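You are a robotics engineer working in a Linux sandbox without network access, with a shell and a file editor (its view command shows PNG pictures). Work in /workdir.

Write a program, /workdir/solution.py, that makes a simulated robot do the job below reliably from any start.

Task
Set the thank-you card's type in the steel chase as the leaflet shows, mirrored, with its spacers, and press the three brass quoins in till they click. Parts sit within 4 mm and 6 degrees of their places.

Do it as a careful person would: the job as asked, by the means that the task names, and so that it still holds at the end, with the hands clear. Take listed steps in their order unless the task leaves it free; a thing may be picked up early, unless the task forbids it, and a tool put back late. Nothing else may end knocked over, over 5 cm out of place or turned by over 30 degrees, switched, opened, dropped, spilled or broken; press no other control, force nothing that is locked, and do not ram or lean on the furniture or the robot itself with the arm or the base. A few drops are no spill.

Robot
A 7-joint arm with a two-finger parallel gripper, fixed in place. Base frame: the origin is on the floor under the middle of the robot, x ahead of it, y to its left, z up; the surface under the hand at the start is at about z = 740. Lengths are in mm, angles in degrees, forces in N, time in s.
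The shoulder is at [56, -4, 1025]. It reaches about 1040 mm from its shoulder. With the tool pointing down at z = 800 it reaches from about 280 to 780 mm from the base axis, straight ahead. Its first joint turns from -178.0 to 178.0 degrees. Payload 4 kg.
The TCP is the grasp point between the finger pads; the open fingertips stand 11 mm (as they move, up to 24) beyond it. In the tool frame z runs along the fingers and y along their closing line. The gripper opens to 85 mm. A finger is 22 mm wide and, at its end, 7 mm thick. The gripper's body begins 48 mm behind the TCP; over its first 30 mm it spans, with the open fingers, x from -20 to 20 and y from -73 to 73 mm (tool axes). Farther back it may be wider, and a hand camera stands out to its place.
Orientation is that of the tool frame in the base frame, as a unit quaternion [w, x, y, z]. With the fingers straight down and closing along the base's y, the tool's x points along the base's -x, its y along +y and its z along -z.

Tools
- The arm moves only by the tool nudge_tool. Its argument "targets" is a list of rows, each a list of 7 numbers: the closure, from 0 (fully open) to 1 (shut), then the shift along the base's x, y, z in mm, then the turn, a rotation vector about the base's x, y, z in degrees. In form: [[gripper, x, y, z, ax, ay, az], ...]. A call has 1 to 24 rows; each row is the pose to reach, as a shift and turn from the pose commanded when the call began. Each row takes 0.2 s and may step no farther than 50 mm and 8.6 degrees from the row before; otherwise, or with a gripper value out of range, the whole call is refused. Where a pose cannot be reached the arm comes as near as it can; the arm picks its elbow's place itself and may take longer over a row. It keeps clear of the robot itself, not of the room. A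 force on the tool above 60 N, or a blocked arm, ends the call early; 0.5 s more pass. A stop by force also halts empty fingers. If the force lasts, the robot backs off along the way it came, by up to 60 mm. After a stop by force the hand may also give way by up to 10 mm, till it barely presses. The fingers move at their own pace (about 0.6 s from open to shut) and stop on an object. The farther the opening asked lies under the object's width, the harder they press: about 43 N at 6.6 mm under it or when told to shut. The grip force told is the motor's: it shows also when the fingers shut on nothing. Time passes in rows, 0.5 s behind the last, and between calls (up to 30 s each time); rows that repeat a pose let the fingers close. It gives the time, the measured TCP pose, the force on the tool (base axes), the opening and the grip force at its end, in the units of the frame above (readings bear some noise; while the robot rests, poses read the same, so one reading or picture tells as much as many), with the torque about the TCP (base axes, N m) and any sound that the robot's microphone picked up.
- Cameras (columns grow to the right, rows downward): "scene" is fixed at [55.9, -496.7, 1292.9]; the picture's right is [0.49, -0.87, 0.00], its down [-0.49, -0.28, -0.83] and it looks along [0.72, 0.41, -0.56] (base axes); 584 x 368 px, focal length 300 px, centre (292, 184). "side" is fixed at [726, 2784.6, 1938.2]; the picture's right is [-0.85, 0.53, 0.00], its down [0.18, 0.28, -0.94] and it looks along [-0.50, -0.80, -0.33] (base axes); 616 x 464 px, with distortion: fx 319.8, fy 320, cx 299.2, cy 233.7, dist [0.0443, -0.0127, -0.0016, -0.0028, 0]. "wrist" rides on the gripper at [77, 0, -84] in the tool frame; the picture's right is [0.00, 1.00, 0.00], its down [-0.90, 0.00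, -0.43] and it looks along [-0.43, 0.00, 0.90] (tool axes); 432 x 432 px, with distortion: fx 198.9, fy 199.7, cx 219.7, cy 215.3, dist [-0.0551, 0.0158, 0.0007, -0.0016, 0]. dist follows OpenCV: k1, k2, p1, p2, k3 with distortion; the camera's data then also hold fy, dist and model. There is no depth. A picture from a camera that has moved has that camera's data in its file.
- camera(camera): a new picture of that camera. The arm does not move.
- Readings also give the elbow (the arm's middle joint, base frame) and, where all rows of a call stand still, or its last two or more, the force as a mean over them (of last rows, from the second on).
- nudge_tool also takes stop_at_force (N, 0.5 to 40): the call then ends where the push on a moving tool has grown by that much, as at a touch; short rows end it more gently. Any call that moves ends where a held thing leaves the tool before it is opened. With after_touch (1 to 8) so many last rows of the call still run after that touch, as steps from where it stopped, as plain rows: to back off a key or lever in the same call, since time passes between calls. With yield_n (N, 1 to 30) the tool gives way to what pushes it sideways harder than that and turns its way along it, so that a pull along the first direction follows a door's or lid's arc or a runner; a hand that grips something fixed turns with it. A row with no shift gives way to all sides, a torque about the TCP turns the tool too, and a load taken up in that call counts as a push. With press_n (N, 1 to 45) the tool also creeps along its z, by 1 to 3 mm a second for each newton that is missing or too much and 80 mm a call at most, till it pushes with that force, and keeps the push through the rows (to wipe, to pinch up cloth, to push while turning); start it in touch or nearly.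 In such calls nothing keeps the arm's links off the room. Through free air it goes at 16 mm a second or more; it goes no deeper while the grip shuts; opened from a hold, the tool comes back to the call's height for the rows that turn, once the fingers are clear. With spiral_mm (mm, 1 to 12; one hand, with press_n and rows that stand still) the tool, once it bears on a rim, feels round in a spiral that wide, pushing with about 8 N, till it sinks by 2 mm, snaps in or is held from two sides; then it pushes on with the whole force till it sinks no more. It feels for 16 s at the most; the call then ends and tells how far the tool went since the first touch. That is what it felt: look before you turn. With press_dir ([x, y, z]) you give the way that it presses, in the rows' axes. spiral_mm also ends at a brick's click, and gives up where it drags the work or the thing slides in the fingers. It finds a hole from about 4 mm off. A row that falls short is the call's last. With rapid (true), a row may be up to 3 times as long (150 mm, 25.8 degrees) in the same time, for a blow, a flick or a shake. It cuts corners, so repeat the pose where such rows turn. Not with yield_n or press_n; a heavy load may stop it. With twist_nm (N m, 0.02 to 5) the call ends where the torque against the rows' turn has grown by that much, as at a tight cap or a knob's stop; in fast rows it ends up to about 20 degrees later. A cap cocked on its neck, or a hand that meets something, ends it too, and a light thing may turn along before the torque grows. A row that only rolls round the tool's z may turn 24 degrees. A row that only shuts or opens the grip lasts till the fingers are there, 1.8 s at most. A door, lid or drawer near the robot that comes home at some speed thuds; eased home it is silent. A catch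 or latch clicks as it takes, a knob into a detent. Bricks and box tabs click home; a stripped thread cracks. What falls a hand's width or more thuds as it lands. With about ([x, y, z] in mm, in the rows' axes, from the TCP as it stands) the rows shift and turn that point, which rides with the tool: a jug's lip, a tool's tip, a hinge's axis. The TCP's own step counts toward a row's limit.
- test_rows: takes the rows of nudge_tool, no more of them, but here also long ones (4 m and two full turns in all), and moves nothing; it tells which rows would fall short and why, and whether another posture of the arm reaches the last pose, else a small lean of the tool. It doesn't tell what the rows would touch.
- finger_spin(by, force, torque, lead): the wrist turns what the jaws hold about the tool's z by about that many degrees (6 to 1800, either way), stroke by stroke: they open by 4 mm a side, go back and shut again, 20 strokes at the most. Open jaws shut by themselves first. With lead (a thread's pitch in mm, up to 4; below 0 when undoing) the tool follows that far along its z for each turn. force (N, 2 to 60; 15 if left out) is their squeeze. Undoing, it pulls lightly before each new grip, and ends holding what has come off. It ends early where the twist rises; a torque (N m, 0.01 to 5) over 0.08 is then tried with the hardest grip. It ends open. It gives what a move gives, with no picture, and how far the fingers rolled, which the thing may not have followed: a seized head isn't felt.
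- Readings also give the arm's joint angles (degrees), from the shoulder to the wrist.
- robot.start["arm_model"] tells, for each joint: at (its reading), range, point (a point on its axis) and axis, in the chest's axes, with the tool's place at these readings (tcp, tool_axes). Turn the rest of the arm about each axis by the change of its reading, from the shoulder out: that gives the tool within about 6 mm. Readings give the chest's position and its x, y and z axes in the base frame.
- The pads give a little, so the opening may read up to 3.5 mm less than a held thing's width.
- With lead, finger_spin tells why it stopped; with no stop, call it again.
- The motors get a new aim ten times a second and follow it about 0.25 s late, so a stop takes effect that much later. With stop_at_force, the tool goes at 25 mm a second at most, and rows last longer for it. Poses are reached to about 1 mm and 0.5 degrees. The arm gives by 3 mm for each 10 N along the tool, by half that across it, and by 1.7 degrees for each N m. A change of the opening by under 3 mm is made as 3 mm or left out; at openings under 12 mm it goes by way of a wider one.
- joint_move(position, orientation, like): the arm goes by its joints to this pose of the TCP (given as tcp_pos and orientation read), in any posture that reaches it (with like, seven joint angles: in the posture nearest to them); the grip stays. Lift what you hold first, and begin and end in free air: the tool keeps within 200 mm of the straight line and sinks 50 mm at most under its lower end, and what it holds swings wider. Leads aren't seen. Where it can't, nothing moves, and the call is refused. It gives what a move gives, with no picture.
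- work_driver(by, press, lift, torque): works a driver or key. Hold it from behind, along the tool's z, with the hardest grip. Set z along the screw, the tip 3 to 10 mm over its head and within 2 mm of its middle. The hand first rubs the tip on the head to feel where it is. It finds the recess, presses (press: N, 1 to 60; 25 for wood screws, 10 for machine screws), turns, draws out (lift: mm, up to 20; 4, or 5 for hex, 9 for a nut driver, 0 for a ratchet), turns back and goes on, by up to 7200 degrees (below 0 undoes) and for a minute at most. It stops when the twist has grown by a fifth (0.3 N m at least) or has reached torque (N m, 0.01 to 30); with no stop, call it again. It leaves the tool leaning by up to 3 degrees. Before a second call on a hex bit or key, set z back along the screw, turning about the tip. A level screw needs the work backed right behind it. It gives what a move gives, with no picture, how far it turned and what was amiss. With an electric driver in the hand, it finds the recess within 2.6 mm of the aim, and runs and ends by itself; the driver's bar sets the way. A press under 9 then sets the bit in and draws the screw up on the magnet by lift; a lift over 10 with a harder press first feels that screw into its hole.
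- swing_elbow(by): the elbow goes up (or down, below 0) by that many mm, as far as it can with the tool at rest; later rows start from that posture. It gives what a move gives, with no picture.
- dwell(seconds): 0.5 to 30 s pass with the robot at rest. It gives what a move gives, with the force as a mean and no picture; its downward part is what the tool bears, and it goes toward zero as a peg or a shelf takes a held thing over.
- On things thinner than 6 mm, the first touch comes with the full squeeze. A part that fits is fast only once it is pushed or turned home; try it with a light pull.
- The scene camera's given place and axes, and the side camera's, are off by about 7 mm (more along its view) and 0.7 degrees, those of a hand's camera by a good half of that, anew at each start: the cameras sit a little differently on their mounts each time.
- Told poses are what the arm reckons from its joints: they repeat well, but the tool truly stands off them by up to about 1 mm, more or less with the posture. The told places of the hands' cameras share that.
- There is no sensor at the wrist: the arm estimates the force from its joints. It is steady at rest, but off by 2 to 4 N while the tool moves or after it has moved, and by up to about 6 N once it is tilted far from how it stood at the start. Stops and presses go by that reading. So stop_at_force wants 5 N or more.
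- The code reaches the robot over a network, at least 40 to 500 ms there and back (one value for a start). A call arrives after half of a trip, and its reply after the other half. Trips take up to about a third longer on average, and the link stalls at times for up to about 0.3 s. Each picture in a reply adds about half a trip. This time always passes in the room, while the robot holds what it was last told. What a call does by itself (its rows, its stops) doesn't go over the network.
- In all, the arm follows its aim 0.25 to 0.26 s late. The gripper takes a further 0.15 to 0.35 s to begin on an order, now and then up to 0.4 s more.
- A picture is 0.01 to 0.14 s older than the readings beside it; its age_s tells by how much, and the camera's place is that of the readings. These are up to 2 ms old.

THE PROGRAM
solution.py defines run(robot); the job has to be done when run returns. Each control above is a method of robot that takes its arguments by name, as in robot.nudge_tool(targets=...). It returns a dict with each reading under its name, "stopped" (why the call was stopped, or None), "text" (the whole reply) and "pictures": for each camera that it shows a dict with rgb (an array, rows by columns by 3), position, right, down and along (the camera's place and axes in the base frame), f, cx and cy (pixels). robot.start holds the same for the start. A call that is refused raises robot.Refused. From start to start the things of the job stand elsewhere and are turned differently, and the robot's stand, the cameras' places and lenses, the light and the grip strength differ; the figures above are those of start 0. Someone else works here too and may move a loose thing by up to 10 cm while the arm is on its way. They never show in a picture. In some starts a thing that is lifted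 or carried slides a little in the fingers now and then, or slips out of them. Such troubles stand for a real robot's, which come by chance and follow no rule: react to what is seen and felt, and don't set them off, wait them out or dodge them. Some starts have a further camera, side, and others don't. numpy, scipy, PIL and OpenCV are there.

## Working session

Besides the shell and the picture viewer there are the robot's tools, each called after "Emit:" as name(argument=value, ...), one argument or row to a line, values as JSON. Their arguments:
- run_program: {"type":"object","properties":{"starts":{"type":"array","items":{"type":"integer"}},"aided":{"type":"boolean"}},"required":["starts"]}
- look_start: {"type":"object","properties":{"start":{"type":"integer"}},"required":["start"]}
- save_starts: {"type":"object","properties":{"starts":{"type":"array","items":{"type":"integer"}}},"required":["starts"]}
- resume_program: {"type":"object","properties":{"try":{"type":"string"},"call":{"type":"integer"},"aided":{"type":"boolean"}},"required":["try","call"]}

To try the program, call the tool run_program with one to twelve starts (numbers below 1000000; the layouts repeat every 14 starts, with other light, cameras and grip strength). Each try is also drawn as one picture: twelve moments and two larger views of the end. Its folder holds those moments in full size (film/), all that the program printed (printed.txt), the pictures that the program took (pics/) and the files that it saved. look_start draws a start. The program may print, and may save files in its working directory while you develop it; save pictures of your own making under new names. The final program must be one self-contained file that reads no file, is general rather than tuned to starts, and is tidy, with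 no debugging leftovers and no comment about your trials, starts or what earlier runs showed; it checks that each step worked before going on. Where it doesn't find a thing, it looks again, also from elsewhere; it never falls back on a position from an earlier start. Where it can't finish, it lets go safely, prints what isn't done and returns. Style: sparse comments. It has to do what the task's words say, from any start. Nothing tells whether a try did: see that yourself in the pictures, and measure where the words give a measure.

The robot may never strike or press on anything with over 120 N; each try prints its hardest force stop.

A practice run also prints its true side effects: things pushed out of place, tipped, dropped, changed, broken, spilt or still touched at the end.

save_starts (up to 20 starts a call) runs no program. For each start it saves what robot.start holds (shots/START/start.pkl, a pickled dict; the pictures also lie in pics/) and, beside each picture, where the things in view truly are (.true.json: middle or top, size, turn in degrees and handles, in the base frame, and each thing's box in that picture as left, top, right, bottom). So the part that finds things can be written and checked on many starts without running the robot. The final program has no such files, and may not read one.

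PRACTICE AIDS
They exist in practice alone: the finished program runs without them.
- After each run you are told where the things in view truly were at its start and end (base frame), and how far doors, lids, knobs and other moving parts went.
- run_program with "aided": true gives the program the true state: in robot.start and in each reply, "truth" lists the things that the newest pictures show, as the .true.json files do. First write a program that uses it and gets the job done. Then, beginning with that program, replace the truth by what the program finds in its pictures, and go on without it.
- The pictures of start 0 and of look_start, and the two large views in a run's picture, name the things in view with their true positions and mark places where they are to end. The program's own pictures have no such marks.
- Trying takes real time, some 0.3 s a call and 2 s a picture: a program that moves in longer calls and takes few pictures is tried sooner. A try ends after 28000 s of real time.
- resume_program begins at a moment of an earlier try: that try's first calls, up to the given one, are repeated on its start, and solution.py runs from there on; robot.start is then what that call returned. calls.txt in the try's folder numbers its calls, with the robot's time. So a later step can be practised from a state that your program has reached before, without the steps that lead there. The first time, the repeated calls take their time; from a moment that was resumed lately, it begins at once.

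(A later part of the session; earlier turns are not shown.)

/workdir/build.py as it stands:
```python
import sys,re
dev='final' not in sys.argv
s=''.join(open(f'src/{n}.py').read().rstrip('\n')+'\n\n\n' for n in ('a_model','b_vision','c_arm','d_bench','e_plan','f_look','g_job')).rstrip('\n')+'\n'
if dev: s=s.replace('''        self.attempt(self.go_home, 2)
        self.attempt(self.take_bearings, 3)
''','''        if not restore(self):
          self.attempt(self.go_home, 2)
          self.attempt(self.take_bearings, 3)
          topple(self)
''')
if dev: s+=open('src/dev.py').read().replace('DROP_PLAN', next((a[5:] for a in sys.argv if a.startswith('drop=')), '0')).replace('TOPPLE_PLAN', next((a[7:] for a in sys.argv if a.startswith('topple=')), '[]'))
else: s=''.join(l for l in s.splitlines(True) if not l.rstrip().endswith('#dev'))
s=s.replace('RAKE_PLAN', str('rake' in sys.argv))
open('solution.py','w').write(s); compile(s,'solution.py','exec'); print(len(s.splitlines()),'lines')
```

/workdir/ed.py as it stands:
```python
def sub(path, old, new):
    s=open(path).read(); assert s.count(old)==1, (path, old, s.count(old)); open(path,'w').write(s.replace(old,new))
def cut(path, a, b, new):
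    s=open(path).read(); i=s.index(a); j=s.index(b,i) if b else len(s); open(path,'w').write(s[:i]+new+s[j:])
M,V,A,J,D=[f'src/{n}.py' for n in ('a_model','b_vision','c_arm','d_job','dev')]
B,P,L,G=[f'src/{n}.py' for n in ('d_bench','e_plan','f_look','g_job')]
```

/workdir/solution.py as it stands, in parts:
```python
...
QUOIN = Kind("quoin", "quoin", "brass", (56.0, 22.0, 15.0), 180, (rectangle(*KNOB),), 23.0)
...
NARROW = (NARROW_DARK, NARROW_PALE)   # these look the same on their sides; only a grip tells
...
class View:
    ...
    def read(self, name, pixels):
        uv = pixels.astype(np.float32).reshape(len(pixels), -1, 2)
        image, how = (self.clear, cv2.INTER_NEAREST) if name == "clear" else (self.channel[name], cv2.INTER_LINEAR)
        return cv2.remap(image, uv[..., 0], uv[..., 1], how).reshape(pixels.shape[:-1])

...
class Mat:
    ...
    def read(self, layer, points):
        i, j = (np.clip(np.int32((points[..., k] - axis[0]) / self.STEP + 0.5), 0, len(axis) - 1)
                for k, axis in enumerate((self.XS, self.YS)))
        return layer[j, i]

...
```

```bash
cd /workdir && wc -l src/*.py && grep -n "def secure" -A60 src/g_job.py
```

```text
   240 src/a_model.py
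   660 src/b_vision.py
   212 src/c_arm.py
   139 src/d_bench.py
   102 src/dev.py
   188 src/e_plan.py
   199 src/f_look.py
   417 src/g_job.py
  2157 total
282:    def secure(self, slot, part):
283-        """Feels whether a close-fitting part lies on the floor, and presses a quoin till it clicks."""
284-        arm, bench, kind = self.arm, self.bench, slot.kind
285-        if kind.stuff != "dark wood" and kind is not QUOIN or slot in self.locked:
286-            return
287-        top = slot.pose[:3, 3] + kind.height * UP + 5 * slot.outward * (kind is not QUOIN)
288-        top = apply(bench.chase, top)
289-        rise = self.touch(top, arm.handy(yaw_of(bench.chase) + slot.yaw, top), above=18)
290-        touched = arm.aim
291-        if kind is QUOIN and rise < 5:
292-            for depth in (9, 12, 15, 18):
293-                arm.go(*[shifted(touched, -depth * UP)] * 3, step=2.5)
294-                log("press", depth, arm.pose[2, 3] - touched[2, 3], arm.force, arm.clicked)  #dev
295-                if arm.clicked or arm.force[2] > 42:
296-                    break
297-        arm.go(touched, shifted(touched, 20 * UP), step=10)
298-        if kind is QUOIN and arm.clicked:
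299-            self.locked.add(slot)
300-        elif kind is QUOIN or rise > 3.5:
301-            bench.replace(part, Part(kind, shifted(part.pose, rise * UP), askew=True))
302-            raise Setback(f"the {kind.name} did not go in")
303-
304-    def sits(self, view, slot):
305-        if slot.kind.family == "spacer":
306-            return wood_share(view, slot.kind, self.bench.chase @ slot.pose, any_wood=True) > 0.6
307-        part = self.measure(view, slot, self.bench.placed[slot])
308-        return part is not None and self.within(slot, part, 3.6, 3.6, 5.5)
309-
310-    def check_form(self):
311-        """Looks over all that is set; what seems amiss counts as loose again."""
312-        bench = self.bench
313-        doubtful = [slot for slot in bench.placed if slot not in self.locked]
314-        for view in self.views_of(bench.chase[:3, 3]):
315-            self.follow_chase(view)
316-            doubtful = [slot for slot in doubtful if not self.sits(view, slot)]
317-            log("form checked", [s.kind.name for s in doubtful] or "")  #dev
318-            if not doubtful:
319-                return
320-        for slot in doubtful:
321-            bench.replace(None, bench.placed.pop(slot))
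322-
323-    # ------------------------------------------------------------ the whole
324-
325-    def back_off(self):
326-        arm = self.arm
327-        with suppress(Setback, arm.robot.Refused):
328-            if not arm.held and arm.width > arm.opening + 2:
329-                arm.grip(arm.width + 8)
330-            arm.move(shifted(arm.aim, np.clip(self.bench.table + 60 - arm.lowest_tip(arm.aim), 0, 45) * UP), step=10)
331-            if arm.strained:
332-                if arm.held and arm.flipped:
333-                    self.put_back()
334-                self.go_home()
335-
336-    def attempt(self, step, times, *arguments):
337-        """Repeats a step till it tells that it is done, backing off after each setback."""
338-        trouble = "it would not come right"
339-        for _ in range(times):
340-            try:
341-                if step(*arguments) is not False:
342-                    return
```

```bash
cd /workdir && cat src/g_job.py
```

```text
# ---------------------------------------------------------------- the job

SQUEEZE = 7.0
FINGER_GAP = 9.5
ACROSS = np.array([1.0, 0.0, 0.0])   # along the lines of type, from the first wall towards the side quoin


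class Job(Scout):
    def __init__(self, robot):
        super().__init__(robot)
        self.pushes = self.regrips = 0
        self.filled = set()      # the slots into which the hand has set a part
        self.locked = set()      # the slots whose quoins have clicked
        self.disturbed = False   # something went wrong near what is set
        self.taken_from = None   # the tool's pose at the last grip

    # ------------------------------------------------------------ fetching

    def sight(self, slot):
        """Brings the hand before a part for the slot, and plans the grasp from a picture taken there."""
        arm, bench, chosen = self.arm, self.bench, None
        for _ in range(7):
            parts = [chosen] if chosen else self.find(slot.kind)
            parts = [p for p in parts if bench.to_chase(p.at) < 0 or p.askew] or parts
            grasps = [g for p in parts if (g := self.plan.best_grasp(p, slot))]
            if not grasps:
                self.rake(parts[0])
                chosen = None
                continue
            grasp = min(grasps, key=lambda g: g.cost + apart(g.part.at, arm.aim[:3, 3]) / 100)
            log_grasp(self, grasp)  #dev
            before, old = grasp.pose @ frame(-STAND_OFF * UP), grasp.part
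            arm.opening = grasp.opening
            if chosen and np.linalg.norm(before[:3, 3] - arm.aim[:3, 3]) < 12 and angle_between(before, arm.aim) < 8:
                return grasp
            self.travel(before)
            if old.askew:
                return grasp
            view = self.look()
            bench.doubt(old)
            bench.replace(None, refit(view, old))
            bench.take_stock(view, in_chase=bench.to_chase(old.at) < 0)
            close = [p for p in bench.loose if p.distance < 260 and apart(p.at, old.at) < 25]
            chosen = next((p for p in close if p.kind is slot.kind), None)
            if not chosen:
                bench.refuted.append(old)
                self.examined = []
                self.search(slot.kind, old.at)
        raise Setback(f"there is no hold on the {slot.kind.name}")

    def pick(self, slot):
        """Takes a part for the slot. Tells whether the hold is fit for setting it."""
        arm, bench, kind = self.arm, self.bench, slot.kind
        grasp = self.sight(slot)
        above = max(grasp.part.top + 4, bench.table + 27) - arm.lowest_tip(grasp.pose, grasp.width)
        arm.go(shifted(grasp.pose, above * UP))
        bench.replace(grasp.part, None)
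        arm.lost = closed = grasp.closed
        self.plan.tried.append(grasp)
        arm.go(grasp.pose, step=4, stop_at_force=7)
        if arm.pose[2, 3] > grasp.pose[2, 3] + 2.2:
            raise Setback("a finger came down on something")
        widths = [grasp.width, *([*kind.size, kind.height] if grasp.part.askew else [])]
        arm.grip(min(widths) - SQUEEZE)
        log("closed", grasp.width, arm.width)  #dev
        if min(abs(arm.width - width) for width in widths) > 3.5:
            raise Setback(f"the fingers missed the {kind.name}")
        if grasp.exact:
            self.plan.tried = []
        if kind in NARROW and grasp.width > 16 and abs(arm.width - kind.size[2]) < 0.8:
            arm.lost = None
            bench.replace(None, on_its_side(closed))
            raise Setback(f"the {kind.name} lies on its side")
        fit = grasp.exact
        if fit:
            view = self.look()
            seen = Part(kind, fit_flat(view, kind, closed.pose, outline=False))
            evidence = (mark_likeness(view, kind, seen.pose) if kind.family == "type"
                        else outline_support(view, kind, seen.pose)[1])
            log("gripped", apply(inverse(closed.pose), seen.pose[:3, 3])[:2], yaw_of(inverse(closed.pose) @ seen.pose), evidence)  #dev
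            as_planned = apart(seen.at, closed.at) < 4 and angle_between(seen.pose, closed.pose) < 3.5
            fit = as_planned and evidence > 0.45 - 0.05 * self.regrips
            closed = seen if fit else closed
            self.regrips = 0 if fit else self.regrips + 1
        arm.held, arm.lost, self.taken_from = closed.moved(inverse(arm.pose)), None, arm.aim
        arm.go(shifted(arm.aim, max(15, bench.table + CARRY - closed.corners[:, 2].min()) * UP), step=15)
        self.plan.tried, bench.refuted = [], []
        return fit

    def release(self, spare, lying):
        arm = self.arm
        arm.held = None
        self.bench.replace(None, lying)
        arm.grip(arm.width + spare)
        arm.go(arm.aim @ frame(-32 * UP), step=10)

    def lay_aside(self, slot):
        arm, bench = self.arm, self.bench
        tool = self.plan.free_spot(slot)
        self.travel(shifted(tool, CARRY * UP))
        arm.go(shifted(tool, 14 * UP))
        arm.move(shifted(tool, -1.5 * UP), step=4, stop_at_force=6)
        part = arm.held.moved(arm.pose)
        log("laid", part.at, part.tilt)  #dev
        if part.tilt < 8:
            self.release(6, Part(part.kind, flat(*part.at[:2], bench.table, yaw_of(part.pose)), 0.8, 300))
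        else:
            arm.lost = part
            self.release(6, None)

    def put_back(self):
        """Sets the held part down where it was taken up, or as near to there as the arm gets."""
        arm = self.arm
        with suppress(Setback, arm.robot.Refused):
            self.travel(shifted(self.taken_from, CARRY * UP))
        if arm.held:
            foot = min(arm.held.moved(arm.aim).corners[:, 2].min(), arm.lowest_tip(arm.aim))
            arm.move(shifted(arm.aim, (self.bench.table - 1.5 - foot) * UP), step=4, stop_at_force=6)
            arm.lost = arm.held.moved(arm.pose)
            self.release(6, None)

    def rake(self, part):
        """Draws a part that no grasp reaches nearer, with the fingertips behind it."""
        arm = self.arm
        self.bench.doubt(part)
        self.bench.refuted.append(part)
        pose = self.plan.rake(part)
        log("rake", part.kind.name, part.at)  #dev
        forward = along(yaw_of(pose))
        arm.opening = 14
        self.travel(shifted(pose, CARRY * UP))
        arm.go(pose, step=5, stop_at_force=9)
        arm.move(shifted(pose, -110 * forward), step=5, stop_at_force=12)
        arm.go(shifted(arm.aim, 5 * forward), shifted(arm.aim, CARRY * UP), step=15)
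        self.seek(part.moved(frame(-40 * forward)))

    # ------------------------------------------------------------ setting

    def tool_for(self, pose):
        """The tool's pose that brings the held part to a pose in the chase, as far as the fingertips clear the rim."""
        tool = self.bench.chase @ pose @ inverse(self.arm.held.pose)
        return shifted(tool, max(0, self.bench.table + RIM + 1.2 - self.arm.lowest_tip(tool)) * UP)

    def lower(self, *poses):
        """A part that has slid down in the fingers meets the floor early; one that stops higher is on something."""
        arm = self.arm
        if arm.move(*[self.tool_for(p) for p in poses], step=3, stop_at_force=9):
            foot = arm.held.moved(arm.pose).corners[:, 2].min() - self.bench.table
            log("lower stopped", foot, arm.force)  #dev
            if foot > RIM - 2 or arm.held.kind.family != "type":
                raise Setback(f"the {arm.held.kind.name} came down on something")
            arm.held = arm.held.moved(frame((foot - FLOOR) * UP))

    def insert(self, slot):
        arm, kind = self.arm, slot.kind
        seats = self.plan.seats(slot, inverse(arm.held.pose))
        if not seats:
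            raise Setback(f"the {kind.name} is held the wrong way round")
        seat = seats[0]
        gap = FINGER_GAP if slot.beside_type else {"type": 3, "spacer": 4, "quoin": -0.2}[kind.family]
        lengthwise = ACROSS * (slot.yaw == 0 and kind is not QUOIN)
        entry = shifted(seat, gap * slot.outward + 3 * lengthwise)
        clear = 3 * lengthwise + 3 * slot.outward * (kind.family == "type")
        self.travel(self.tool_for(shifted(entry, (CARRY - FLOOR) * UP + clear)))
        self.follow_chase(self.look())
        if kind.stuff == "dark wood":
            self.tip_in(slot, entry)
        else:
            arm.go(self.tool_for(shifted(entry, 25 * UP)))
            self.lower(*self.shimmy(entry) if kind is QUOIN else (), shifted(entry, 0.5 * UP))
        log_tool(self, seat)  #dev
        rest = entry if kind is QUOIN else shifted(seat, gap * slot.outward * slot.beside_type + 0.5 * UP)
        inward = -1.2 * (lengthwise + slot.outward * (not slot.beside_type))
        if kind is not QUOIN and inward.any():
            arm.go(self.tool_for(shifted(rest, inward)), step=2)
            log_tool(self, seat)  #dev
            arm.go(self.tool_for(shifted(rest, inward / 6)))
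        self.pushes, arm.clicked = 0, False
        self.filled.add(slot)
        lying = Part(kind, self.bench.chase @ flat(*rest[:2, 3], FLOOR, yaw_of(rest)), 0.8)
        self.release(4.5 if kind.family == "spacer" else 6, lying)

    def shimmy(self, entry):
        """A quoin is moved from side to side as it enters its notch."""
        steps = (0, 3), (1.1, 0.3), (-1.1, -0.7), (1.1, -1.7)
        return [entry @ frame((side, 0, RIM - FLOOR + height)) for side, height in steps]

    def tip_in(self, slot, entry):
        """A dark spacer is nearly as long as the chase: one end goes in first and finds the wall."""
        end = np.array([entry[0, 3], slot.y + slot.kind.size[0] / 2, FLOOR])

        def tipped(forward, height, angle):
            return frame(end + [0, forward, height], turn("x", -angle)) @ frame(-end) @ entry

        self.arm.go(self.tool_for(tipped(-3, 22, 3)))
        self.lower(tipped(-3, 11.5, 3))
        self.arm.go(self.tool_for(tipped(1.6, 11.5, 3)), step=2)
        self.lower(tipped(1.3, 11.5, 0), tipped(0.3, 9, 0), entry)

    # ------------------------------------------------------------ checking and locking

    def within(self, slot, part, inward, outward, twist):
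        """Whether a part rests in the chase no farther from its place than this, towards the walls and the quoins."""
        shift, turned_by = slot.error(self.bench.local(part.pose))
        gaps = [shift @ slot.outward, shift[0] if slot.yaw == 0 else shift[1] * (slot.kind is QUOIN)]
        return (part.kind is slot.kind and not part.askew and abs(turned_by) < twist
                and -inward < min(gaps) and max(gaps) < outward and np.linalg.norm(shift) < max(20, outward + 5))

    def near_its_place(self, slot):
        pushable = (15, 12) if slot.kind.marks else (23, 5)
        limits = (3.3, 4.5) if slot.kind is QUOIN or self.pushes > 3 else pushable
        return next((p for p in self.bench.loose if self.within(slot, p, 3.3, *limits)), None)

    def measure(self, view, slot, part):
        """A part at or near its place as this view shows it, or None. Neighbours hide most of its outline."""
        kind = slot.kind
        outward, across = (self.bench.chase[:3, :3] @ way for way in (slot.outward, ACROSS))
        for b, a in product((0, 5, 10) if slot.yaw == 0 else (0,), (0, 4, -4, 8)):
            pose = fit_flat(view, kind, shifted(part.pose, a * outward + b * across), outline=False)
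            if kind.family == "spacer":
                score = min(wood_share(view, kind, pose, any_wood=True), edge_support(view, kind, pose, outward),
                            0.3 + edge_support(view, kind, pose, across))
            else:
                score = outline_support(view, kind, pose)[1] + 0.1 if kind is QUOIN else mark_likeness(view, kind, pose)
            log("   measure", kind.name, a, b, *slot.error(self.bench.local(pose)), score)  #dev
            if score > 0.7:
                return Part(kind, pose, 0.8)
        return None

    def inspect(self, slot, part):
        for view in self.views_of(part.at, hand_at(part.at, hand(yaw_of(self.arm.aim)), [10, 0, 120])):
            self.follow_chase(view)
            if seen := self.measure(view, slot, part):
                self.bench.replace(part, seen)
                return seen
        self.bench.replace(part, None)
        self.arm.lost = part
        raise Setback(f"the {slot.kind.name} is not where it was put")

    def push_home(self, slot, part):
        """Pushes a part against its neighbours if it needs that, and tells whether it did."""
        if self.within(slot, part, 3.3, *((3.3, 4.5) if self.pushes > 1 or slot.kind is QUOIN else (2.0, 3.0))):
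            return False
        if self.near_its_place(slot) is not part:
            raise Setback(f"the {slot.kind.name} is off its place")
        self.pushes += 1
        length, width, _ = slot.kind.size
        shift, twist = slot.error(self.bench.local(part.pose))
        slant = abs(np.sin(np.radians(twist)))
        home = np.array([slot.x, slot.y, RIM + (1.5 if slot.kind.marks else -3.5)])
        if slot.yaw == 0 and shift[0] > 2:
            self.hook(home + [length / 2, shift[1], 0], ACROSS, shift[0] + slant * width / 2)
        if shift @ slot.outward > 2 or abs(twist) > 3:
            y = SIDE_NOTCH if slot.yaw else slot.y
            for x in [slot.x] if slot.yaw or slot.kind.marks else FOOT_NOTCHES:
                gap = shift @ slot.outward + slant * (apart(home, np.array([x, y])) + 11)
                self.hook(np.array([x, y, home[2]]) + width / 2 * slot.outward, slot.outward, gap)
        self.bench.replace(part, Part(slot.kind, self.bench.chase @ slot.pose, 0.8))
        return True

    def hook(self, face, outward, gap):
        """Draws a part's side to face with one fingertip. The hand leans so that the other one clears the type."""
        arm, chase = self.arm, self.bench.chase
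        heading = yaw_of(chase) + np.degrees(np.arctan2(outward[1], outward[0])) + 90
        side = 1 if abs(wrap(heading - arm.polar(chase[:3, 3])[1])) < 90 else -1
        rotation = hand(heading + 90 - 90 * side, lean=10 * side)
        space = np.array([RIGHT + NOTCH_DEPTH, BOTTOM - NOTCH_DEPTH, 0]) @ outward - face @ outward
        start = min(gap + 2.5, (gap + space - 7.3) / 2)

        def tip_at(away, height=0.0):
            point = apply(chase, face + away * outward + height * UP)
            return hand_at(point, rotation, [0, side * OPEN / 2, fingertip(OPEN)])

        arm.opening = OPEN
        self.travel(tip_at(start, 30))
        arm.go(tip_at(start, 9))
        arm.go(tip_at(start), step=2, stop_at_force=9)
        arm.go(tip_at(-4.5), tip_at(-4.5), step=3)
        log("pushed", (apply(self.bench.local(arm.pose), [0, side * OPEN / 2, fingertip(OPEN)]) - face) @ outward, arm.force)  #dev
        arm.go(tip_at(2), tip_at(2, 15), step=5)

    def secure(self, slot, part):
        """Feels whether a close-fitting part lies on the floor, and presses a quoin till it clicks."""
        arm, bench, kind = self.arm, self.bench, slot.kind
        if kind.stuff != "dark wood" and kind is not QUOIN or slot in self.locked:
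            return
        top = slot.pose[:3, 3] + kind.height * UP + 5 * slot.outward * (kind is not QUOIN)
        top = apply(bench.chase, top)
        rise = self.touch(top, arm.handy(yaw_of(bench.chase) + slot.yaw, top), above=18)
        touched = arm.aim
        if kind is QUOIN and rise < 5:
            for depth in (9, 12, 15, 18):
                arm.go(*[shifted(touched, -depth * UP)] * 3, step=2.5)
                log("press", depth, arm.pose[2, 3] - touched[2, 3], arm.force, arm.clicked)  #dev
                if arm.clicked or arm.force[2] > 42:
                    break
        arm.go(touched, shifted(touched, 20 * UP), step=10)
        if kind is QUOIN and arm.clicked:
            self.locked.add(slot)
        elif kind is QUOIN or rise > 3.5:
            bench.replace(part, Part(kind, shifted(part.pose, rise * UP), askew=True))
            raise Setback(f"the {kind.name} did not go in")

    def sits(self, view, slot):
        if slot.kind.family == "spacer":
            return wood_share(view, slot.kind, self.bench.chase @ slot.pose, any_wood=True) > 0.6
        part = self.measure(view, slot, self.bench.placed[slot])
        return part is not None and self.within(slot, part, 3.6, 3.6, 5.5)

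    def check_form(self):
        """Looks over all that is set; what seems amiss counts as loose again."""
        bench = self.bench
        doubtful = [slot for slot in bench.placed if slot not in self.locked]
        for view in self.views_of(bench.chase[:3, 3]):
            self.follow_chase(view)
            doubtful = [slot for slot in doubtful if not self.sits(view, slot)]
            log("form checked", [s.kind.name for s in doubtful] or "")  #dev
            if not doubtful:
                return
        for slot in doubtful:
            bench.replace(None, bench.placed.pop(slot))

    # ------------------------------------------------------------ the whole

    def back_off(self):
        arm = self.arm
        with suppress(Setback, arm.robot.Refused):
            if not arm.held and arm.width > arm.opening + 2:
                arm.grip(arm.width + 8)
            arm.move(shifted(arm.aim, np.clip(self.bench.table + 60 - arm.lowest_tip(arm.aim), 0, 45) * UP), step=10)
            if arm.strained:
                if arm.held and arm.flipped:
                    self.put_back()
                self.go_home()

    def attempt(self, step, times, *arguments):
        """Repeats a step till it tells that it is done, backing off after each setback."""
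        trouble = "it would not come right"
        for _ in range(times):
            try:
                if step(*arguments) is not False:
                    return
            except (Setback, self.arm.robot.Refused, ValueError, cv2.error) as setback:
                log("SETBACK", self.arm.state["time"], setback, "" if isinstance(setback, Setback) else __import__("traceback").format_exc())  #dev
                print("setback", self.arm.state["time"], str(setback)[:90])  #dev
                trouble = setback
                self.disturbed |= any(apart(p.at, self.arm.pose[:3, 3]) < 160 for p in self.bench.placed.values())
                self.back_off()
        raise Unfinished(trouble)

    def advance(self, slot):
        """Takes the next step towards filling a slot. Tells whether it is time for another slot."""
        arm, bench = self.arm, self.bench
        if arm.held:
            self.lay_aside(slot)
        if arm.lost:
            lost, arm.lost = arm.lost, None
            self.seek(lost)
        covered = bench.missing(slot.kind) > 0 or any(p.askew and bench.to_chase(p.at) < 30 for p in bench.loose)
        if self.disturbed and not covered:
            self.disturbed = False
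            self.check_form()
            return slot is not self.left_to_do()[0]
        part = self.near_its_place(slot)
        if part is None or slot.kind in NARROW and slot not in self.filled and self.plan.best_grasp(part, slot):
            self.filled.discard(slot)
            if self.pick(slot):
                self.insert(slot)
            return False
        part = self.inspect(slot, part)
        if self.push_home(slot, part):
            return False
        self.secure(slot, part)
        bench.replace(part, None)
        bench.placed[slot] = part
        return True

    def left_to_do(self):
        return [slot for slot in FORM if slot not in self.bench.placed]

    def work(self):
        self.attempt(self.go_home, 2)
        self.attempt(self.take_bearings, 3)
        for _ in range(len(FORM) + 8):
            if not self.left_to_do():
                return
            slot, self.pushes = self.left_to_do()[0], 0
            checkpoint(self)  #dev
            log("=====", slot.kind.name, self.arm.state["time"])  #dev
            self.attempt(self.advance, 20, slot)
            if not self.left_to_do() or slot.kind is not QUOIN and self.left_to_do()[0].kind is QUOIN:
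                self.attempt(self.check_form, 3)
        raise Unfinished("parts keep seeming out of place")

    def withdraw(self):
        arm = self.arm
        with suppress(Unfinished):
            self.attempt(lambda: arm.held and self.lay_aside(self.left_to_do()[0]), 3)
        if arm.held:
            with suppress(Setback, arm.robot.Refused):
                self.put_back()
        self.back_off()
        with suppress(Setback, arm.robot.Refused):
            self.travel(frame(arm.spot(390, 0, self.bench.table + 220), hand(0, 10)))


def run(robot):
    job = Job(robot)
    try:
        job.work()
    except Exception as reason:
        print(f"Stopped: {reason}.")
        log("UNFINISHED", __import__("traceback").format_exc())  #dev
    job.withdraw()
    names = [slot.kind.name for slot in job.left_to_do()]
    print(f"Not set: {', '.join(names)}." if names else "The form is set and its three quoins have clicked.")
    log("END", names or "all set", job.arm.state["time"])  #dev
```

```bash
cd /workdir && cat src/a_model.py
```

```text
"""Sets the thank-you card's type in the chase and locks it with the three quoins.

Lengths are in mm, angles in degrees. A part's frame has its origin under its middle and z up.
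The chase's frame has x to the right and y up as in the leaflet's view from above.
"""
import time
from contextlib import suppress
from dataclasses import dataclass
from functools import cached_property, lru_cache
from itertools import combinations, product

import cv2
import numpy as np
from scipy.optimize import least_squares
from scipy.spatial.transform import Rotation

UP = np.array([0.0, 0.0, 1.0])


def turn(axis, degrees):
    return Rotation.from_euler(axis, degrees, degrees=True).as_matrix()


def wrap(angle, period=360):
    return (angle + period / 2) % period - period / 2


def along(heading):
    return np.array([np.cos(np.radians(heading)), np.sin(np.radians(heading)), 0.0])


def frame(origin=(0, 0, 0), rotation=None):
    m = np.eye(4)
    m[:3, 3] = origin
    if rotation is not None:
        m[:3, :3] = rotation
    return m


def flat(x, y, z, yaw):
    return frame((x, y, z), turn("z", yaw))


def apply(m, points):
    return np.asarray(points, float) @ m[:3, :3].T + m[:3, 3]


def inverse(m):
    return np.linalg.inv(m)


def yaw_of(m):
    return np.degrees(np.arctan2(m[1, 0], m[0, 0]))


def shifted(pose, shift):
    return frame(pose[:3, 3] + shift, pose[:3, :3])


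def apart(a, b):
    """The distance of two points, seen from above."""
    return float(np.hypot(*(a[:2] - b[:2])))


def grid(xs, ys, zs):
    return np.stack(np.meshgrid(xs, ys, zs, indexing="ij"), -1).reshape(-1, 3).astype(float)


# ---------------------------------------------------------------- the parts and the form

def rectangle(length, width):
    return turned([(length / 2, -width / 2), (length / 2, width / 2)])


def arc(x, y, radius, start, end):
    return [(x + radius * np.cos(a), y + radius * np.sin(a)) for a in np.radians(np.linspace(start, end, 7))]


def mirrored(half):
    return half + [(-x, y) for x, y in half[::-1]]


def turned(half):
    return half + [(-x, -y) for x, y in half]


@dataclass(frozen=True, eq=False)
class Kind:
    name: str
    family: str
    stuff: str
    size: tuple
    period: int = 180   # the part looks the same after this turn
    marks: tuple = ()   # outline of the glyph or knob, then of its hole
    mark_height: float = 0.0

    @property
    def height(self):
        return max(self.size[2], self.mark_height)


def type_block(name, width, period, *marks):
    return Kind(name, "type", "pale wood", (width, 42.0, 22.0), period, marks, 23.0)


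TYPE = {kind.name: kind for kind in (
    type_block("T", 27, 360, mirrored([(3.5, -17.5), (3.5, 11), (11.3, 11), (11.3, 17.5)])),
    type_block("H", 32, 180, turned([(6.6, -3.2), (6.6, -17.5), (13.6, -17.5), (13.6, 17.5), (6.6, 17.5), (6.6, 3.2)])),
    type_block("A", 33, 360, mirrored([(5.9, -10.2), (8.1, -17.5), (14.7, -17.5), (4, 17.5)]),
               [(3.7, -3.7), (0, 8), (-3.7, -3.7)]),
    type_block("N", 30, 180, turned([(6, 3.2), (6, -17.5), (12.8, -17.5), (12.8, 17.5), (5.4, 17.5)])),
    type_block("K", 28, 360, [(5, -17.5), (12, -17.5), (12, 17.5), (5, 17.5), (5, 6.5), (-3.5, 17.5), (-12, 17.5),
                              (-1.3, 3.3), (-11.8, -17.5), (-4.2, -17.5), (3.4, -3.2), (5, -5.3)]),
    type_block("Y", 32, 360, mirrored([(3.5, -17.5), (3.5, -2.7), (14.4, 17.5), (7, 17.5), (0.1, 5.3)])),
    type_block("O", 31, 180, turned(arc(0, 4.4, 13.1, 0, 180)), turned(arc(0, 4.4, 6.4, 0, 180))),
    type_block("U", 29, 360, arc(0, -5.1, 12.4, 180, 360) + [(12.4, 17.5), (5.4, 17.5)]
               + arc(0, -5.2, 5.4, 360, 180) + [(-5.4, 17.5), (-12.4, 17.5)]),
    type_block("heart", 29, 360, mirrored([(0.1, -10.3), (7.7, -3), (11.6, 2), (12, 6), (10, 9.4), (6.5, 10.9),
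                                           (3, 10), (0.1, 7.4)])),
)}
WIDE_DARK = Kind("wide dark spacer", "spacer", "dark wood", (166.0, 25.0, 15.0))
NARROW_DARK = Kind("narrow dark spacer", "spacer", "dark wood", (166.0, 17.0, 15.0))
WIDE_PALE = Kind("wide pale spacer", "spacer", "pale wood", (151.0, 34.0, 15.0))
NARROW_PALE = Kind("narrow pale spacer", "spacer", "pale wood", (151.0, 17.0, 15.0))
KNOB = (28.0, 12.0)
QUOIN = Kind("quoin", "quoin", "brass", (56.0, 22.0, 15.0), 180, (rectangle(*KNOB),), 23.0)
SPACERS = (WIDE_DARK, NARROW_DARK, WIDE_PALE, NARROW_PALE)
NARROW = (NARROW_DARK, NARROW_PALE)   # these look the same on their sides; only a grip tells

FLOOR, RIM, TYPE_TOP = 4.0, 19.0, 27.0
OUTER = (126.8, 106.6)
CHASE = Kind("chase", "chase", "steel", (2 * OUTER[0], 2 * OUTER[1], RIM + 2))
LEFT, RIGHT, TOP, BOTTOM = -104.8, 103.0, 84.7, -82.6
NOTCH_DEPTH, NOTCH_HALF = 8.6, 28.5
FOOT_NOTCHES, SIDE_NOTCH = (-44.0, 36.2), 1.05
POCKET = ([(LEFT, TOP), (LEFT, BOTTOM)]
          + [(x + s * NOTCH_HALF, BOTTOM - d * NOTCH_DEPTH) for x in FOOT_NOTCHES
             for s, d in ((-1, 0), (-1, 1), (1, 1), (1, 0))]
          + [(RIGHT, BOTTOM)]
          + [(RIGHT + d * NOTCH_DEPTH, SIDE_NOTCH + s * NOTCH_HALF) for s, d in ((-1, 0), (-1, 1), (1, 1), (1, 0))]
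          + [(RIGHT, TOP)])
HOLLOWS = ([(LEFT, RIGHT, BOTTOM, TOP), (0, RIGHT + NOTCH_DEPTH, SIDE_NOTCH - NOTCH_HALF, SIDE_NOTCH + NOTCH_HALF)]
           + [(x - NOTCH_HALF, x + NOTCH_HALF, BOTTOM - NOTCH_DEPTH, 0) for x in FOOT_NOTCHES])


def gap_to_box(points, half):
    """Horizontal distance from a rectangle round the origin, below 0 inside."""
    q = np.abs(points[..., :2]) - half
    return np.linalg.norm(np.maximum(q, 0), axis=-1) + np.minimum(q.max(-1), 0)


def depth_in_pocket(points):
    """How far points in the chase's frame lie inside its walls."""
    return np.max([-gap_to_box(points[..., :2] - [(a + b) / 2, (c + d) / 2], [(b - a) / 2, (d - c) / 2])
                   for a, b, c, d in HOLLOWS], 0)


@dataclass(eq=False)
class Slot:
    kind: Kind
    x: float
    y: float
    yaw: float = 0.0
    beside_type: bool = False   # a finger has to fit between this spacer and the taller type

    @property
    def pose(self):
        return flat(self.x, self.y, FLOOR, self.yaw)

    @property
    def outward(self):
        """From the type towards the quoins, across this part."""
        return along(self.yaw - 90)

    def error(self, pose):
        """A pose in the chase as a shift and a turn from this place."""
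        return pose[:3, 3] - self.pose[:3, 3], wrap(yaw_of(pose) - self.yaw, self.kind.period)


def line_of_type(names, y):
    """A line is given as it prints, and is set from right to left."""
    slots, x = [], -79.5
    for name in names[::-1]:
        width = TYPE[name].size[0] + 0.2
        slots.append(Slot(TYPE[name], x + width / 2, y))
        x += width
    return slots


FORM = ([Slot(WIDE_DARK, -92.1, 1.05, 90), Slot(WIDE_PALE, -4.0, 67.5)]
        + line_of_type("THANK", 29.3)
        + [Slot(NARROW_PALE, -4.0, -0.4, beside_type=True)]
        + line_of_type(["heart", "Y", "O", "U", "heart"], -30.1)
        + [Slot(NARROW_PALE, -4.0, -59.8, beside_type=True), Slot(NARROW_DARK, 80.3, 1.05, 90, beside_type=True)]
        + [Slot(QUOIN, x, -79.9) for x in FOOT_NOTCHES] + [Slot(QUOIN, 100.3, SIDE_NOTCH, 90)])


@dataclass(eq=False)
class Part:
    kind: Kind
    pose: np.ndarray
    score: float = 0.0
    distance: float = 0.0   # from the camera that saw it
    askew: bool = False     # not known to stand upright on the mat or the chase's floor

    @cached_property
    def corners(self):
        length, width, height = self.kind.size
        return apply(self.pose, grid([-length / 2, length / 2], [-width / 2, width / 2], [0, height]))

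    @cached_property
    def at(self):
        return self.corners.mean(0)

    @property
    def tilt(self):
        return np.degrees(np.arccos(np.clip(self.pose[2, 2], -1, 1)))

    @property
    def top(self):
        return max(self.corners[:, 2].max(), apply(self.pose, self.kind.height * UP)[2])

    @cached_property
    def box(self):
        """The part as it lies, on whichever face: a level frame under its middle, and its extents there."""
        x, y, _ = self.pose[:3, int(abs(self.pose[2, 0]) > 0.7)]
        base = flat(*self.at[:2], self.corners[:, 2].min(), np.degrees(np.arctan2(y, x)))
        return base, np.ptp(apply(inverse(base), self.corners), axis=0)

    def gap_to(self, points):
        base, size = self.box
        return gap_to_box((points - base[:3, 3]) @ base[:3, :3], size[:2] / 2)

    def moved(self, by):
        return Part(self.kind, by @ self.pose, self.score, self.distance, self.askew)


def on_its_side(spacer):
    _, width, height = spacer.kind.size
    return Part(spacer.kind, spacer.pose @ frame((0, height / 2, width / 2), turn("x", 90)), askew=True)
```

```bash
cd /workdir && cat src/e_plan.py && grep -n "def touch" -A22 src/f_look.py
```

```text
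# ---------------------------------------------------------------- planning

CARRY = 40.0       # how far above the table a carried part travels
STAND_OFF = 75.0   # how far before a grasp the hand takes its last look
STANDS = ((-25, 0), (-25, 110), (65, 45), (40, -70), (-60, -110), (-150, 0))   # the camera, ahead of a point and aside
LAY_ATTITUDES = np.array([hand(0, tilt) for tilt in range(-36, 57)] + [hand(0, 0, lean) for lean in (-57, 57)])


@dataclass
class Grasp:
    part: Part
    closed: Part        # the part as it will lie between the closed fingers
    pose: np.ndarray
    width: float
    opening: float
    cost: float
    exact: bool = False   # fit for setting the part in the chase

    def resembles(self, other):
        tips = [apply(g.pose, fingertip(g.width) * UP) for g in (self, other)]
        return apart(*tips) < 20 and abs(self.pose[:3, 1] @ other.pose[:3, 1]) > 0.8


def righting(held):
    """The hand's attitude that brings a held part nearest to upright, and the angle that is then left."""
    ups = LAY_ATTITUDES[:, 2] @ held.pose[:3, 2]
    ups = np.abs(ups) if held.kind.family == "spacer" else ups
    return LAY_ATTITUDES[np.argmax(ups)], np.degrees(np.arccos(min(1.0, ups.max())))


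class Planner:
    def __init__(self, arm, bench):
        self.arm, self.bench = arm, bench
        self.tried = []   # grasps that have come to nothing

    def clearance(self, pose, opening, but=None):
        return self.bench.room(apply(pose, hand_shape(round(opening))), but)

    def stands(self, point):
        """Poses that show a point well above the fingers, from above and from its sides."""
        arm, poses, eyes = self.arm, [], []
        bearing = arm.polar(point)[1]
        for ahead, aside in STANDS:
            for back, height in product(sorted(range(-90, 260, 20), key=lambda b: abs(b + ahead)), (215, 300)):
                eye = apply(flat(*point[:2], self.bench.table, bearing), [-back, aside, height])
                slant = np.degrees(np.arctan2(back, height))
                tries = (hand_at(eye, hand(bearing, slant + spare), CAMERA_AT) for spare in (7, -4, -15, 16))
                tries = (p for p in tries if arm.reaches(p) and arm.bend(p) > 10 and self.clearance(p, 14) > 5)
                pose = next(tries, None)
                if pose is not None:
                    if all(np.linalg.norm(eye - other) > 40 for other in eyes):
                        poses.append(pose)
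                        eyes.append(eye)
                    break
        return poses

    def seats(self, slot, in_part):
        """The slot's poses, half turns included, that the hand can reach with this hold on the part."""
        arm, chase = self.arm, self.bench.chase
        poses = [slot.pose @ flat(0, 0, 0, a) for a in range(0, 360, slot.kind.period)]
        poses = [p for p in poses if arm.reaches(chase @ shifted(p, 35 * UP) @ in_part)]
        return sorted(poses, key=lambda p: abs(arm.roll(chase @ p @ in_part)))

    def exact_grasps(self, part, slot):
        """Upright grips across the part, shallow enough for the fingertips to stay above the chase's rim."""
        arm, width = self.arm, part.kind.size[1]
        tips = 10.0 if part.kind.family == "type" else 4.5
        for half_turn in (0, 180) if not part.askew else ():
            in_part = hand_at(tips * UP, hand(half_turn), fingertip(width) * UP)
            pose, seats = part.pose @ in_part, self.seats(slot, in_part)
            if seats and arm.reaches(pose) and arm.reaches(shifted(pose, STAND_OFF * UP)):
                rolls = abs(arm.roll(pose)), abs(arm.roll(self.bench.chase @ seats[0] @ in_part))
                for spare in (14, 8):
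                    yield Grasp(part, part, pose, width, width + spare, max(rolls) / 20 + (14 - spare) / 2, True)

    def rough_holds(self, part):
        """Places for the fingertips on a part in any attitude, with the part as the closing fingers square it."""
        size = np.array(part.kind.size)
        for across, axis in enumerate(part.pose[:3, :3].T):
            if abs(axis[2]) > 0.72 or size[across] > 70:
                continue
            heading = np.degrees(np.arctan2(axis[1], axis[0])) + 90
            swing = turn("z", heading) @ turn("x", np.degrees(np.arcsin(axis[2]))) @ turn("z", -heading)
            squared = part.moved(frame(part.at, swing) @ frame(-part.at))
            lengthwise, upward = sorted({0, 1, 2} - {across}, key=lambda k: abs(squared.pose[2, k]))
            half = min(size[k] / 2 / max(0.01, abs(squared.pose[2, k])) for k in (lengthwise, upward))
            raised = (part.kind.height - size[2]) * (across == 2)
            span = np.ptp(part.corners @ along(heading - 90)) + raised
            for offset in (0, -30, 30, -55, 55) if size[lengthwise] > 100 else (0,):
                x, y, z = squared.at + offset * squared.pose[:3, lengthwise] + raised / 2 * squared.pose[:3, 2]
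                # A part that is to be rolled over sideways has to stand out well beyond the fingertips.
                heights = ((z - half + 3, 20 * (across == 2)), (z + half - (5 if across == 2 else 8), 6),
                           (self.bench.table + RIM + 1.3, 8), (self.bench.table + TYPE_TOP + 1.3, 8))
                for (tips, cost), half_turn in product(heights, (0, 180)):
                    if z - half + 2.9 < tips < z + half - 3.5:
                        cost += abs(offset) / 7 + 8 * (size[across] > 50) + 30 * abs(axis[2])
                        yield flat(x, y, tips, heading + half_turn), squared, size[across] + raised, span, cost
        if part.kind is QUOIN and part.tilt < 25:
            for half_turn in (0, 180):
                yield flat(*apply(part.pose, 16.5 * UP), yaw_of(part.pose) + half_turn), part, KNOB[1], KNOB[1], 14

    def rough_grasps(self, part):
        """Grips for moving a part, tilted and askew as far parts need them."""
        arm = self.arm
        for place, squared, width, span, base_cost in self.rough_holds(part):
            skews = (0,) if part.askew or place[2, 3] > part.pose[2, 3] + 4 else (0, -15, 15, -30, 30)
            for tilt, skew in product((0, 15, 25, 35, 43, 50, -15, -25, -35), skews):
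                centre = place @ flat(0, 0, 0, skew)
                pose = centre @ hand_at(0 * UP, hand(0, tilt), [-11 * np.sign(tilt), 0, fingertip(width)])
                if arm.reaches(pose) and arm.reaches(pose @ frame(-STAND_OFF * UP)):
                    closed = squared.moved(centre @ inverse(place))
                    cost = 20 + base_cost + abs(tilt) / 3 + abs(skew) * max(part.kind.size) / 200
                    cost += abs(arm.roll(pose)) / 15
                    if part.askew:
                        cost += righting(closed.moved(inverse(pose)))[1]
                    for spare in (14, 6):
                        opening = span + spare + abs(np.sin(np.radians(skew))) * (40 + width / 2)
                        if opening <= OPEN:
                            tightness = (14 - spare) / (1 if part.askew else 1.5)
                            yield Grasp(part, closed, pose, width, opening, cost + tightness)

    def cheapest(self, grasps, limit):
        best, aim = None, self.arm.aim
        for grasp in sorted(grasps, key=lambda g: g.cost):
            if grasp.cost >= limit:
                break
            room = self.clearance(grasp.pose, grasp.opening, grasp.part)
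            grasp.cost += 2 * max(0, 6 - room) + 12 * max(0, 1.5 - room) + angle_between(grasp.pose, aim) / 60
            grasp.cost += 30 * sum(grasp.resembles(other) for other in self.tried)
            if grasp.cost < limit and room > -3:
                best, limit = grasp, grasp.cost
        return best

    def best_grasp(self, part, slot):
        exact = self.cheapest(self.exact_grasps(part, slot), 45)
        if exact and exact.cost < 24:
            return exact
        return self.cheapest(self.rough_grasps(part), exact.cost if exact else 300) or exact

    def free_spot(self, slot):
        """The tool's pose for laying the held part down where it can be taken again for its slot."""
        arm, bench, held = self.arm, self.bench, self.arm.held
        attitude, left = righting(held)
        lying = held.moved(frame(rotation=attitude))
        lowest = min(lying.corners[:, 2].min(), (hand_shape(round(arm.width + 2)) @ attitude[2]).min())
        outline = np.vstack([np.linspace(a, b, 12 if apart(a, b) > 70 else 3)
                             for a, b in combinations(lying.corners, 2)])
        now = held.moved(arm.pose).at
        options = []
        for radius, bearing, roll in product(range(340, 700, 30), range(-70, 71, 4), range(-140, 141, 35)):
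            spot = flat(*arm.spot(radius, bearing, bench.table - lowest), bearing + roll) @ flat(*-lying.at[:2], 0, 0)
            tool = spot @ frame(rotation=attitude)
            if arm.reaches(tool) and arm.stretch(tool) > 380:
                cost = apart(spot[:3, 3], now) / 30 + abs(roll - arm.roll(arm.pose)) / 12
                options.append((cost + np.clip(14 - arm.bend(tool), 0, 20), spot, tool))
        best, best_cost = None, np.inf
        for cost, spot, tool in sorted(options, key=lambda option: option[0]):
            if cost >= best_cost:
                break
            points = apply(spot, outline) * [1, 1, 0] + (bench.table + 6) * UP
            room = bench.room(points) if bench.to_chase(points).min() > 8 else 0
            if room > 8 and bench.mat.read(bench.mat.inside, points).min() > 25:
                laid = Part(held.kind, flat(*held.moved(tool).at[:2], bench.table, yaw_of(spot @ lying.pose)))
                again = [g.cost + 3 * max(0, 12 - self.clearance(g.pose, g.opening))
                         for g in self.exact_grasps(laid, slot)]
                room = min(room, 15 + self.clearance(shifted(tool, 4 * UP), arm.width + 6))
                cost += min(again, default=200) + 3 * max(0, (32 if left < 10 else 60) - room) + 200 * (room < 17)
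                if cost < best_cost:
                    best, best_cost = tool, cost
        if best is None:
            raise Setback("there is no free spot on the mat")
        return best

    def rake(self, part):
        """The pose with the fingertips behind a part that no grasp reaches."""
        arm, options = self.arm, []
        base, size = part.box
        bearing = arm.polar(part.at)[1]
        for offset, swerve, tilt in product((0,) if size[0] < 100 else (-55, 55), (0, -20, 20), (25, 35, 45, 52)):
            point = apply(base, [offset, 0, 4])
            while part.gap_to(point) < 12 + size[2] * np.tan(np.radians(tilt)):
                point += along(bearing + swerve)
            pose = hand_at(point, hand(bearing + swerve, tilt), [-11, 0, fingertip(14)])
            if arm.reaches(pose) and self.bench.to_chase(point) > 0 and (room := self.clearance(pose, 14, part)) > -5:
                options.append((tilt + abs(swerve) / 2 - 4 * min(room, 10), pose))
        if not options:
            raise Setback(f"the {part.kind.name} is out of reach")
        return min(options, key=lambda option: option[0])[1]
77:    def touch(self, point, heading, opening=0, above=14):
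78-        """How far above a point the fingertips meet something. They stay in touch."""
79-        arm = self.arm
80-        arm.opening = opening
81-        pose = hand_at(point, hand(heading), fingertip(opening) * UP)
82-        self.travel(shifted(pose, (above + 8) * UP))
83-        arm.go(shifted(pose, above * UP))
84-        if not arm.move(shifted(pose, -9 * UP), step=1.2, stop_at_force=6):
85-            raise Setback("the fingertips met nothing")
86-        log("touch", arm.pose[2, 3] - pose[2, 3], arm.force)  #dev
87-        return arm.pose[2, 3] - pose[2, 3]
88-
89-    def take_bearings(self):
90-        """Finds the chase, the camera's true place, the table's height and the loose parts."""
91-        arm, bench = self.arm, self.bench
92-        survey = self.survey()
93-        rough = search_chase(survey, bench.table)
94-        if rough is None:
95-            raise Setback("the chase is not in sight")
96-        views = self.chase_views(rough, ((-110, 10, 230), (-40, 0, 180), (20, 20, 260), (110, 5, 200)))
97-        chase, mount, share = max((calibrate(views, rough @ flat(0, 0, 0, a), self.mount) for a in (0, 180)),
98-                                  key=lambda result: result[2])
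99-        log("chase", chase[:3, 3], yaw_of(chase), mount, share)  #dev
```

```bash
cd /workdir && python3 - <<'E'
from ed import *
sub(G,'''        if kind.stuff != "dark wood" and kind is not QUOIN or slot in self.locked:
            return
''','''        fell_in = kind in NARROW and slot not in self.filled
        if slot in self.locked or not (kind.stuff == "dark wood" or kind is QUOIN or fell_in):
            return
''')
sub(G,'''        elif kind is QUOIN or rise > 3.5:''','''        elif kind is QUOIN or rise > (0.9 if fell_in else 3.5):''')
E
python3 build.py final && python3 unused.py; awk 'length>120' solution.py; wc -l solution.py; grep -n "#dev\|log(\|open(\|pickle\|truth" solution.py; python3 -c "import ast;ast.parse(open('solution.py').read())"; tail -15 solution.py
```

```text
2027 lines
set()
undefined set()
2027 solution.py
732:            grain = np.log(view.read("light", pixels) + 0.01)
                self.put_back()
        self.back_off()
        with suppress(Setback, arm.robot.Refused):
            self.travel(frame(arm.spot(390, 0, self.bench.table + 220), hand(0, 10)))


def run(robot):
    job = Job(robot)
    try:
        job.work()
    except Exception as reason:
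        print(f"Stopped: {reason}.")
    job.withdraw()
    names = [slot.kind.name for slot in job.left_to_do()]
    print(f"Not set: {', '.join(names)}." if names else "The form is set and its three quoins have clicked.")
```

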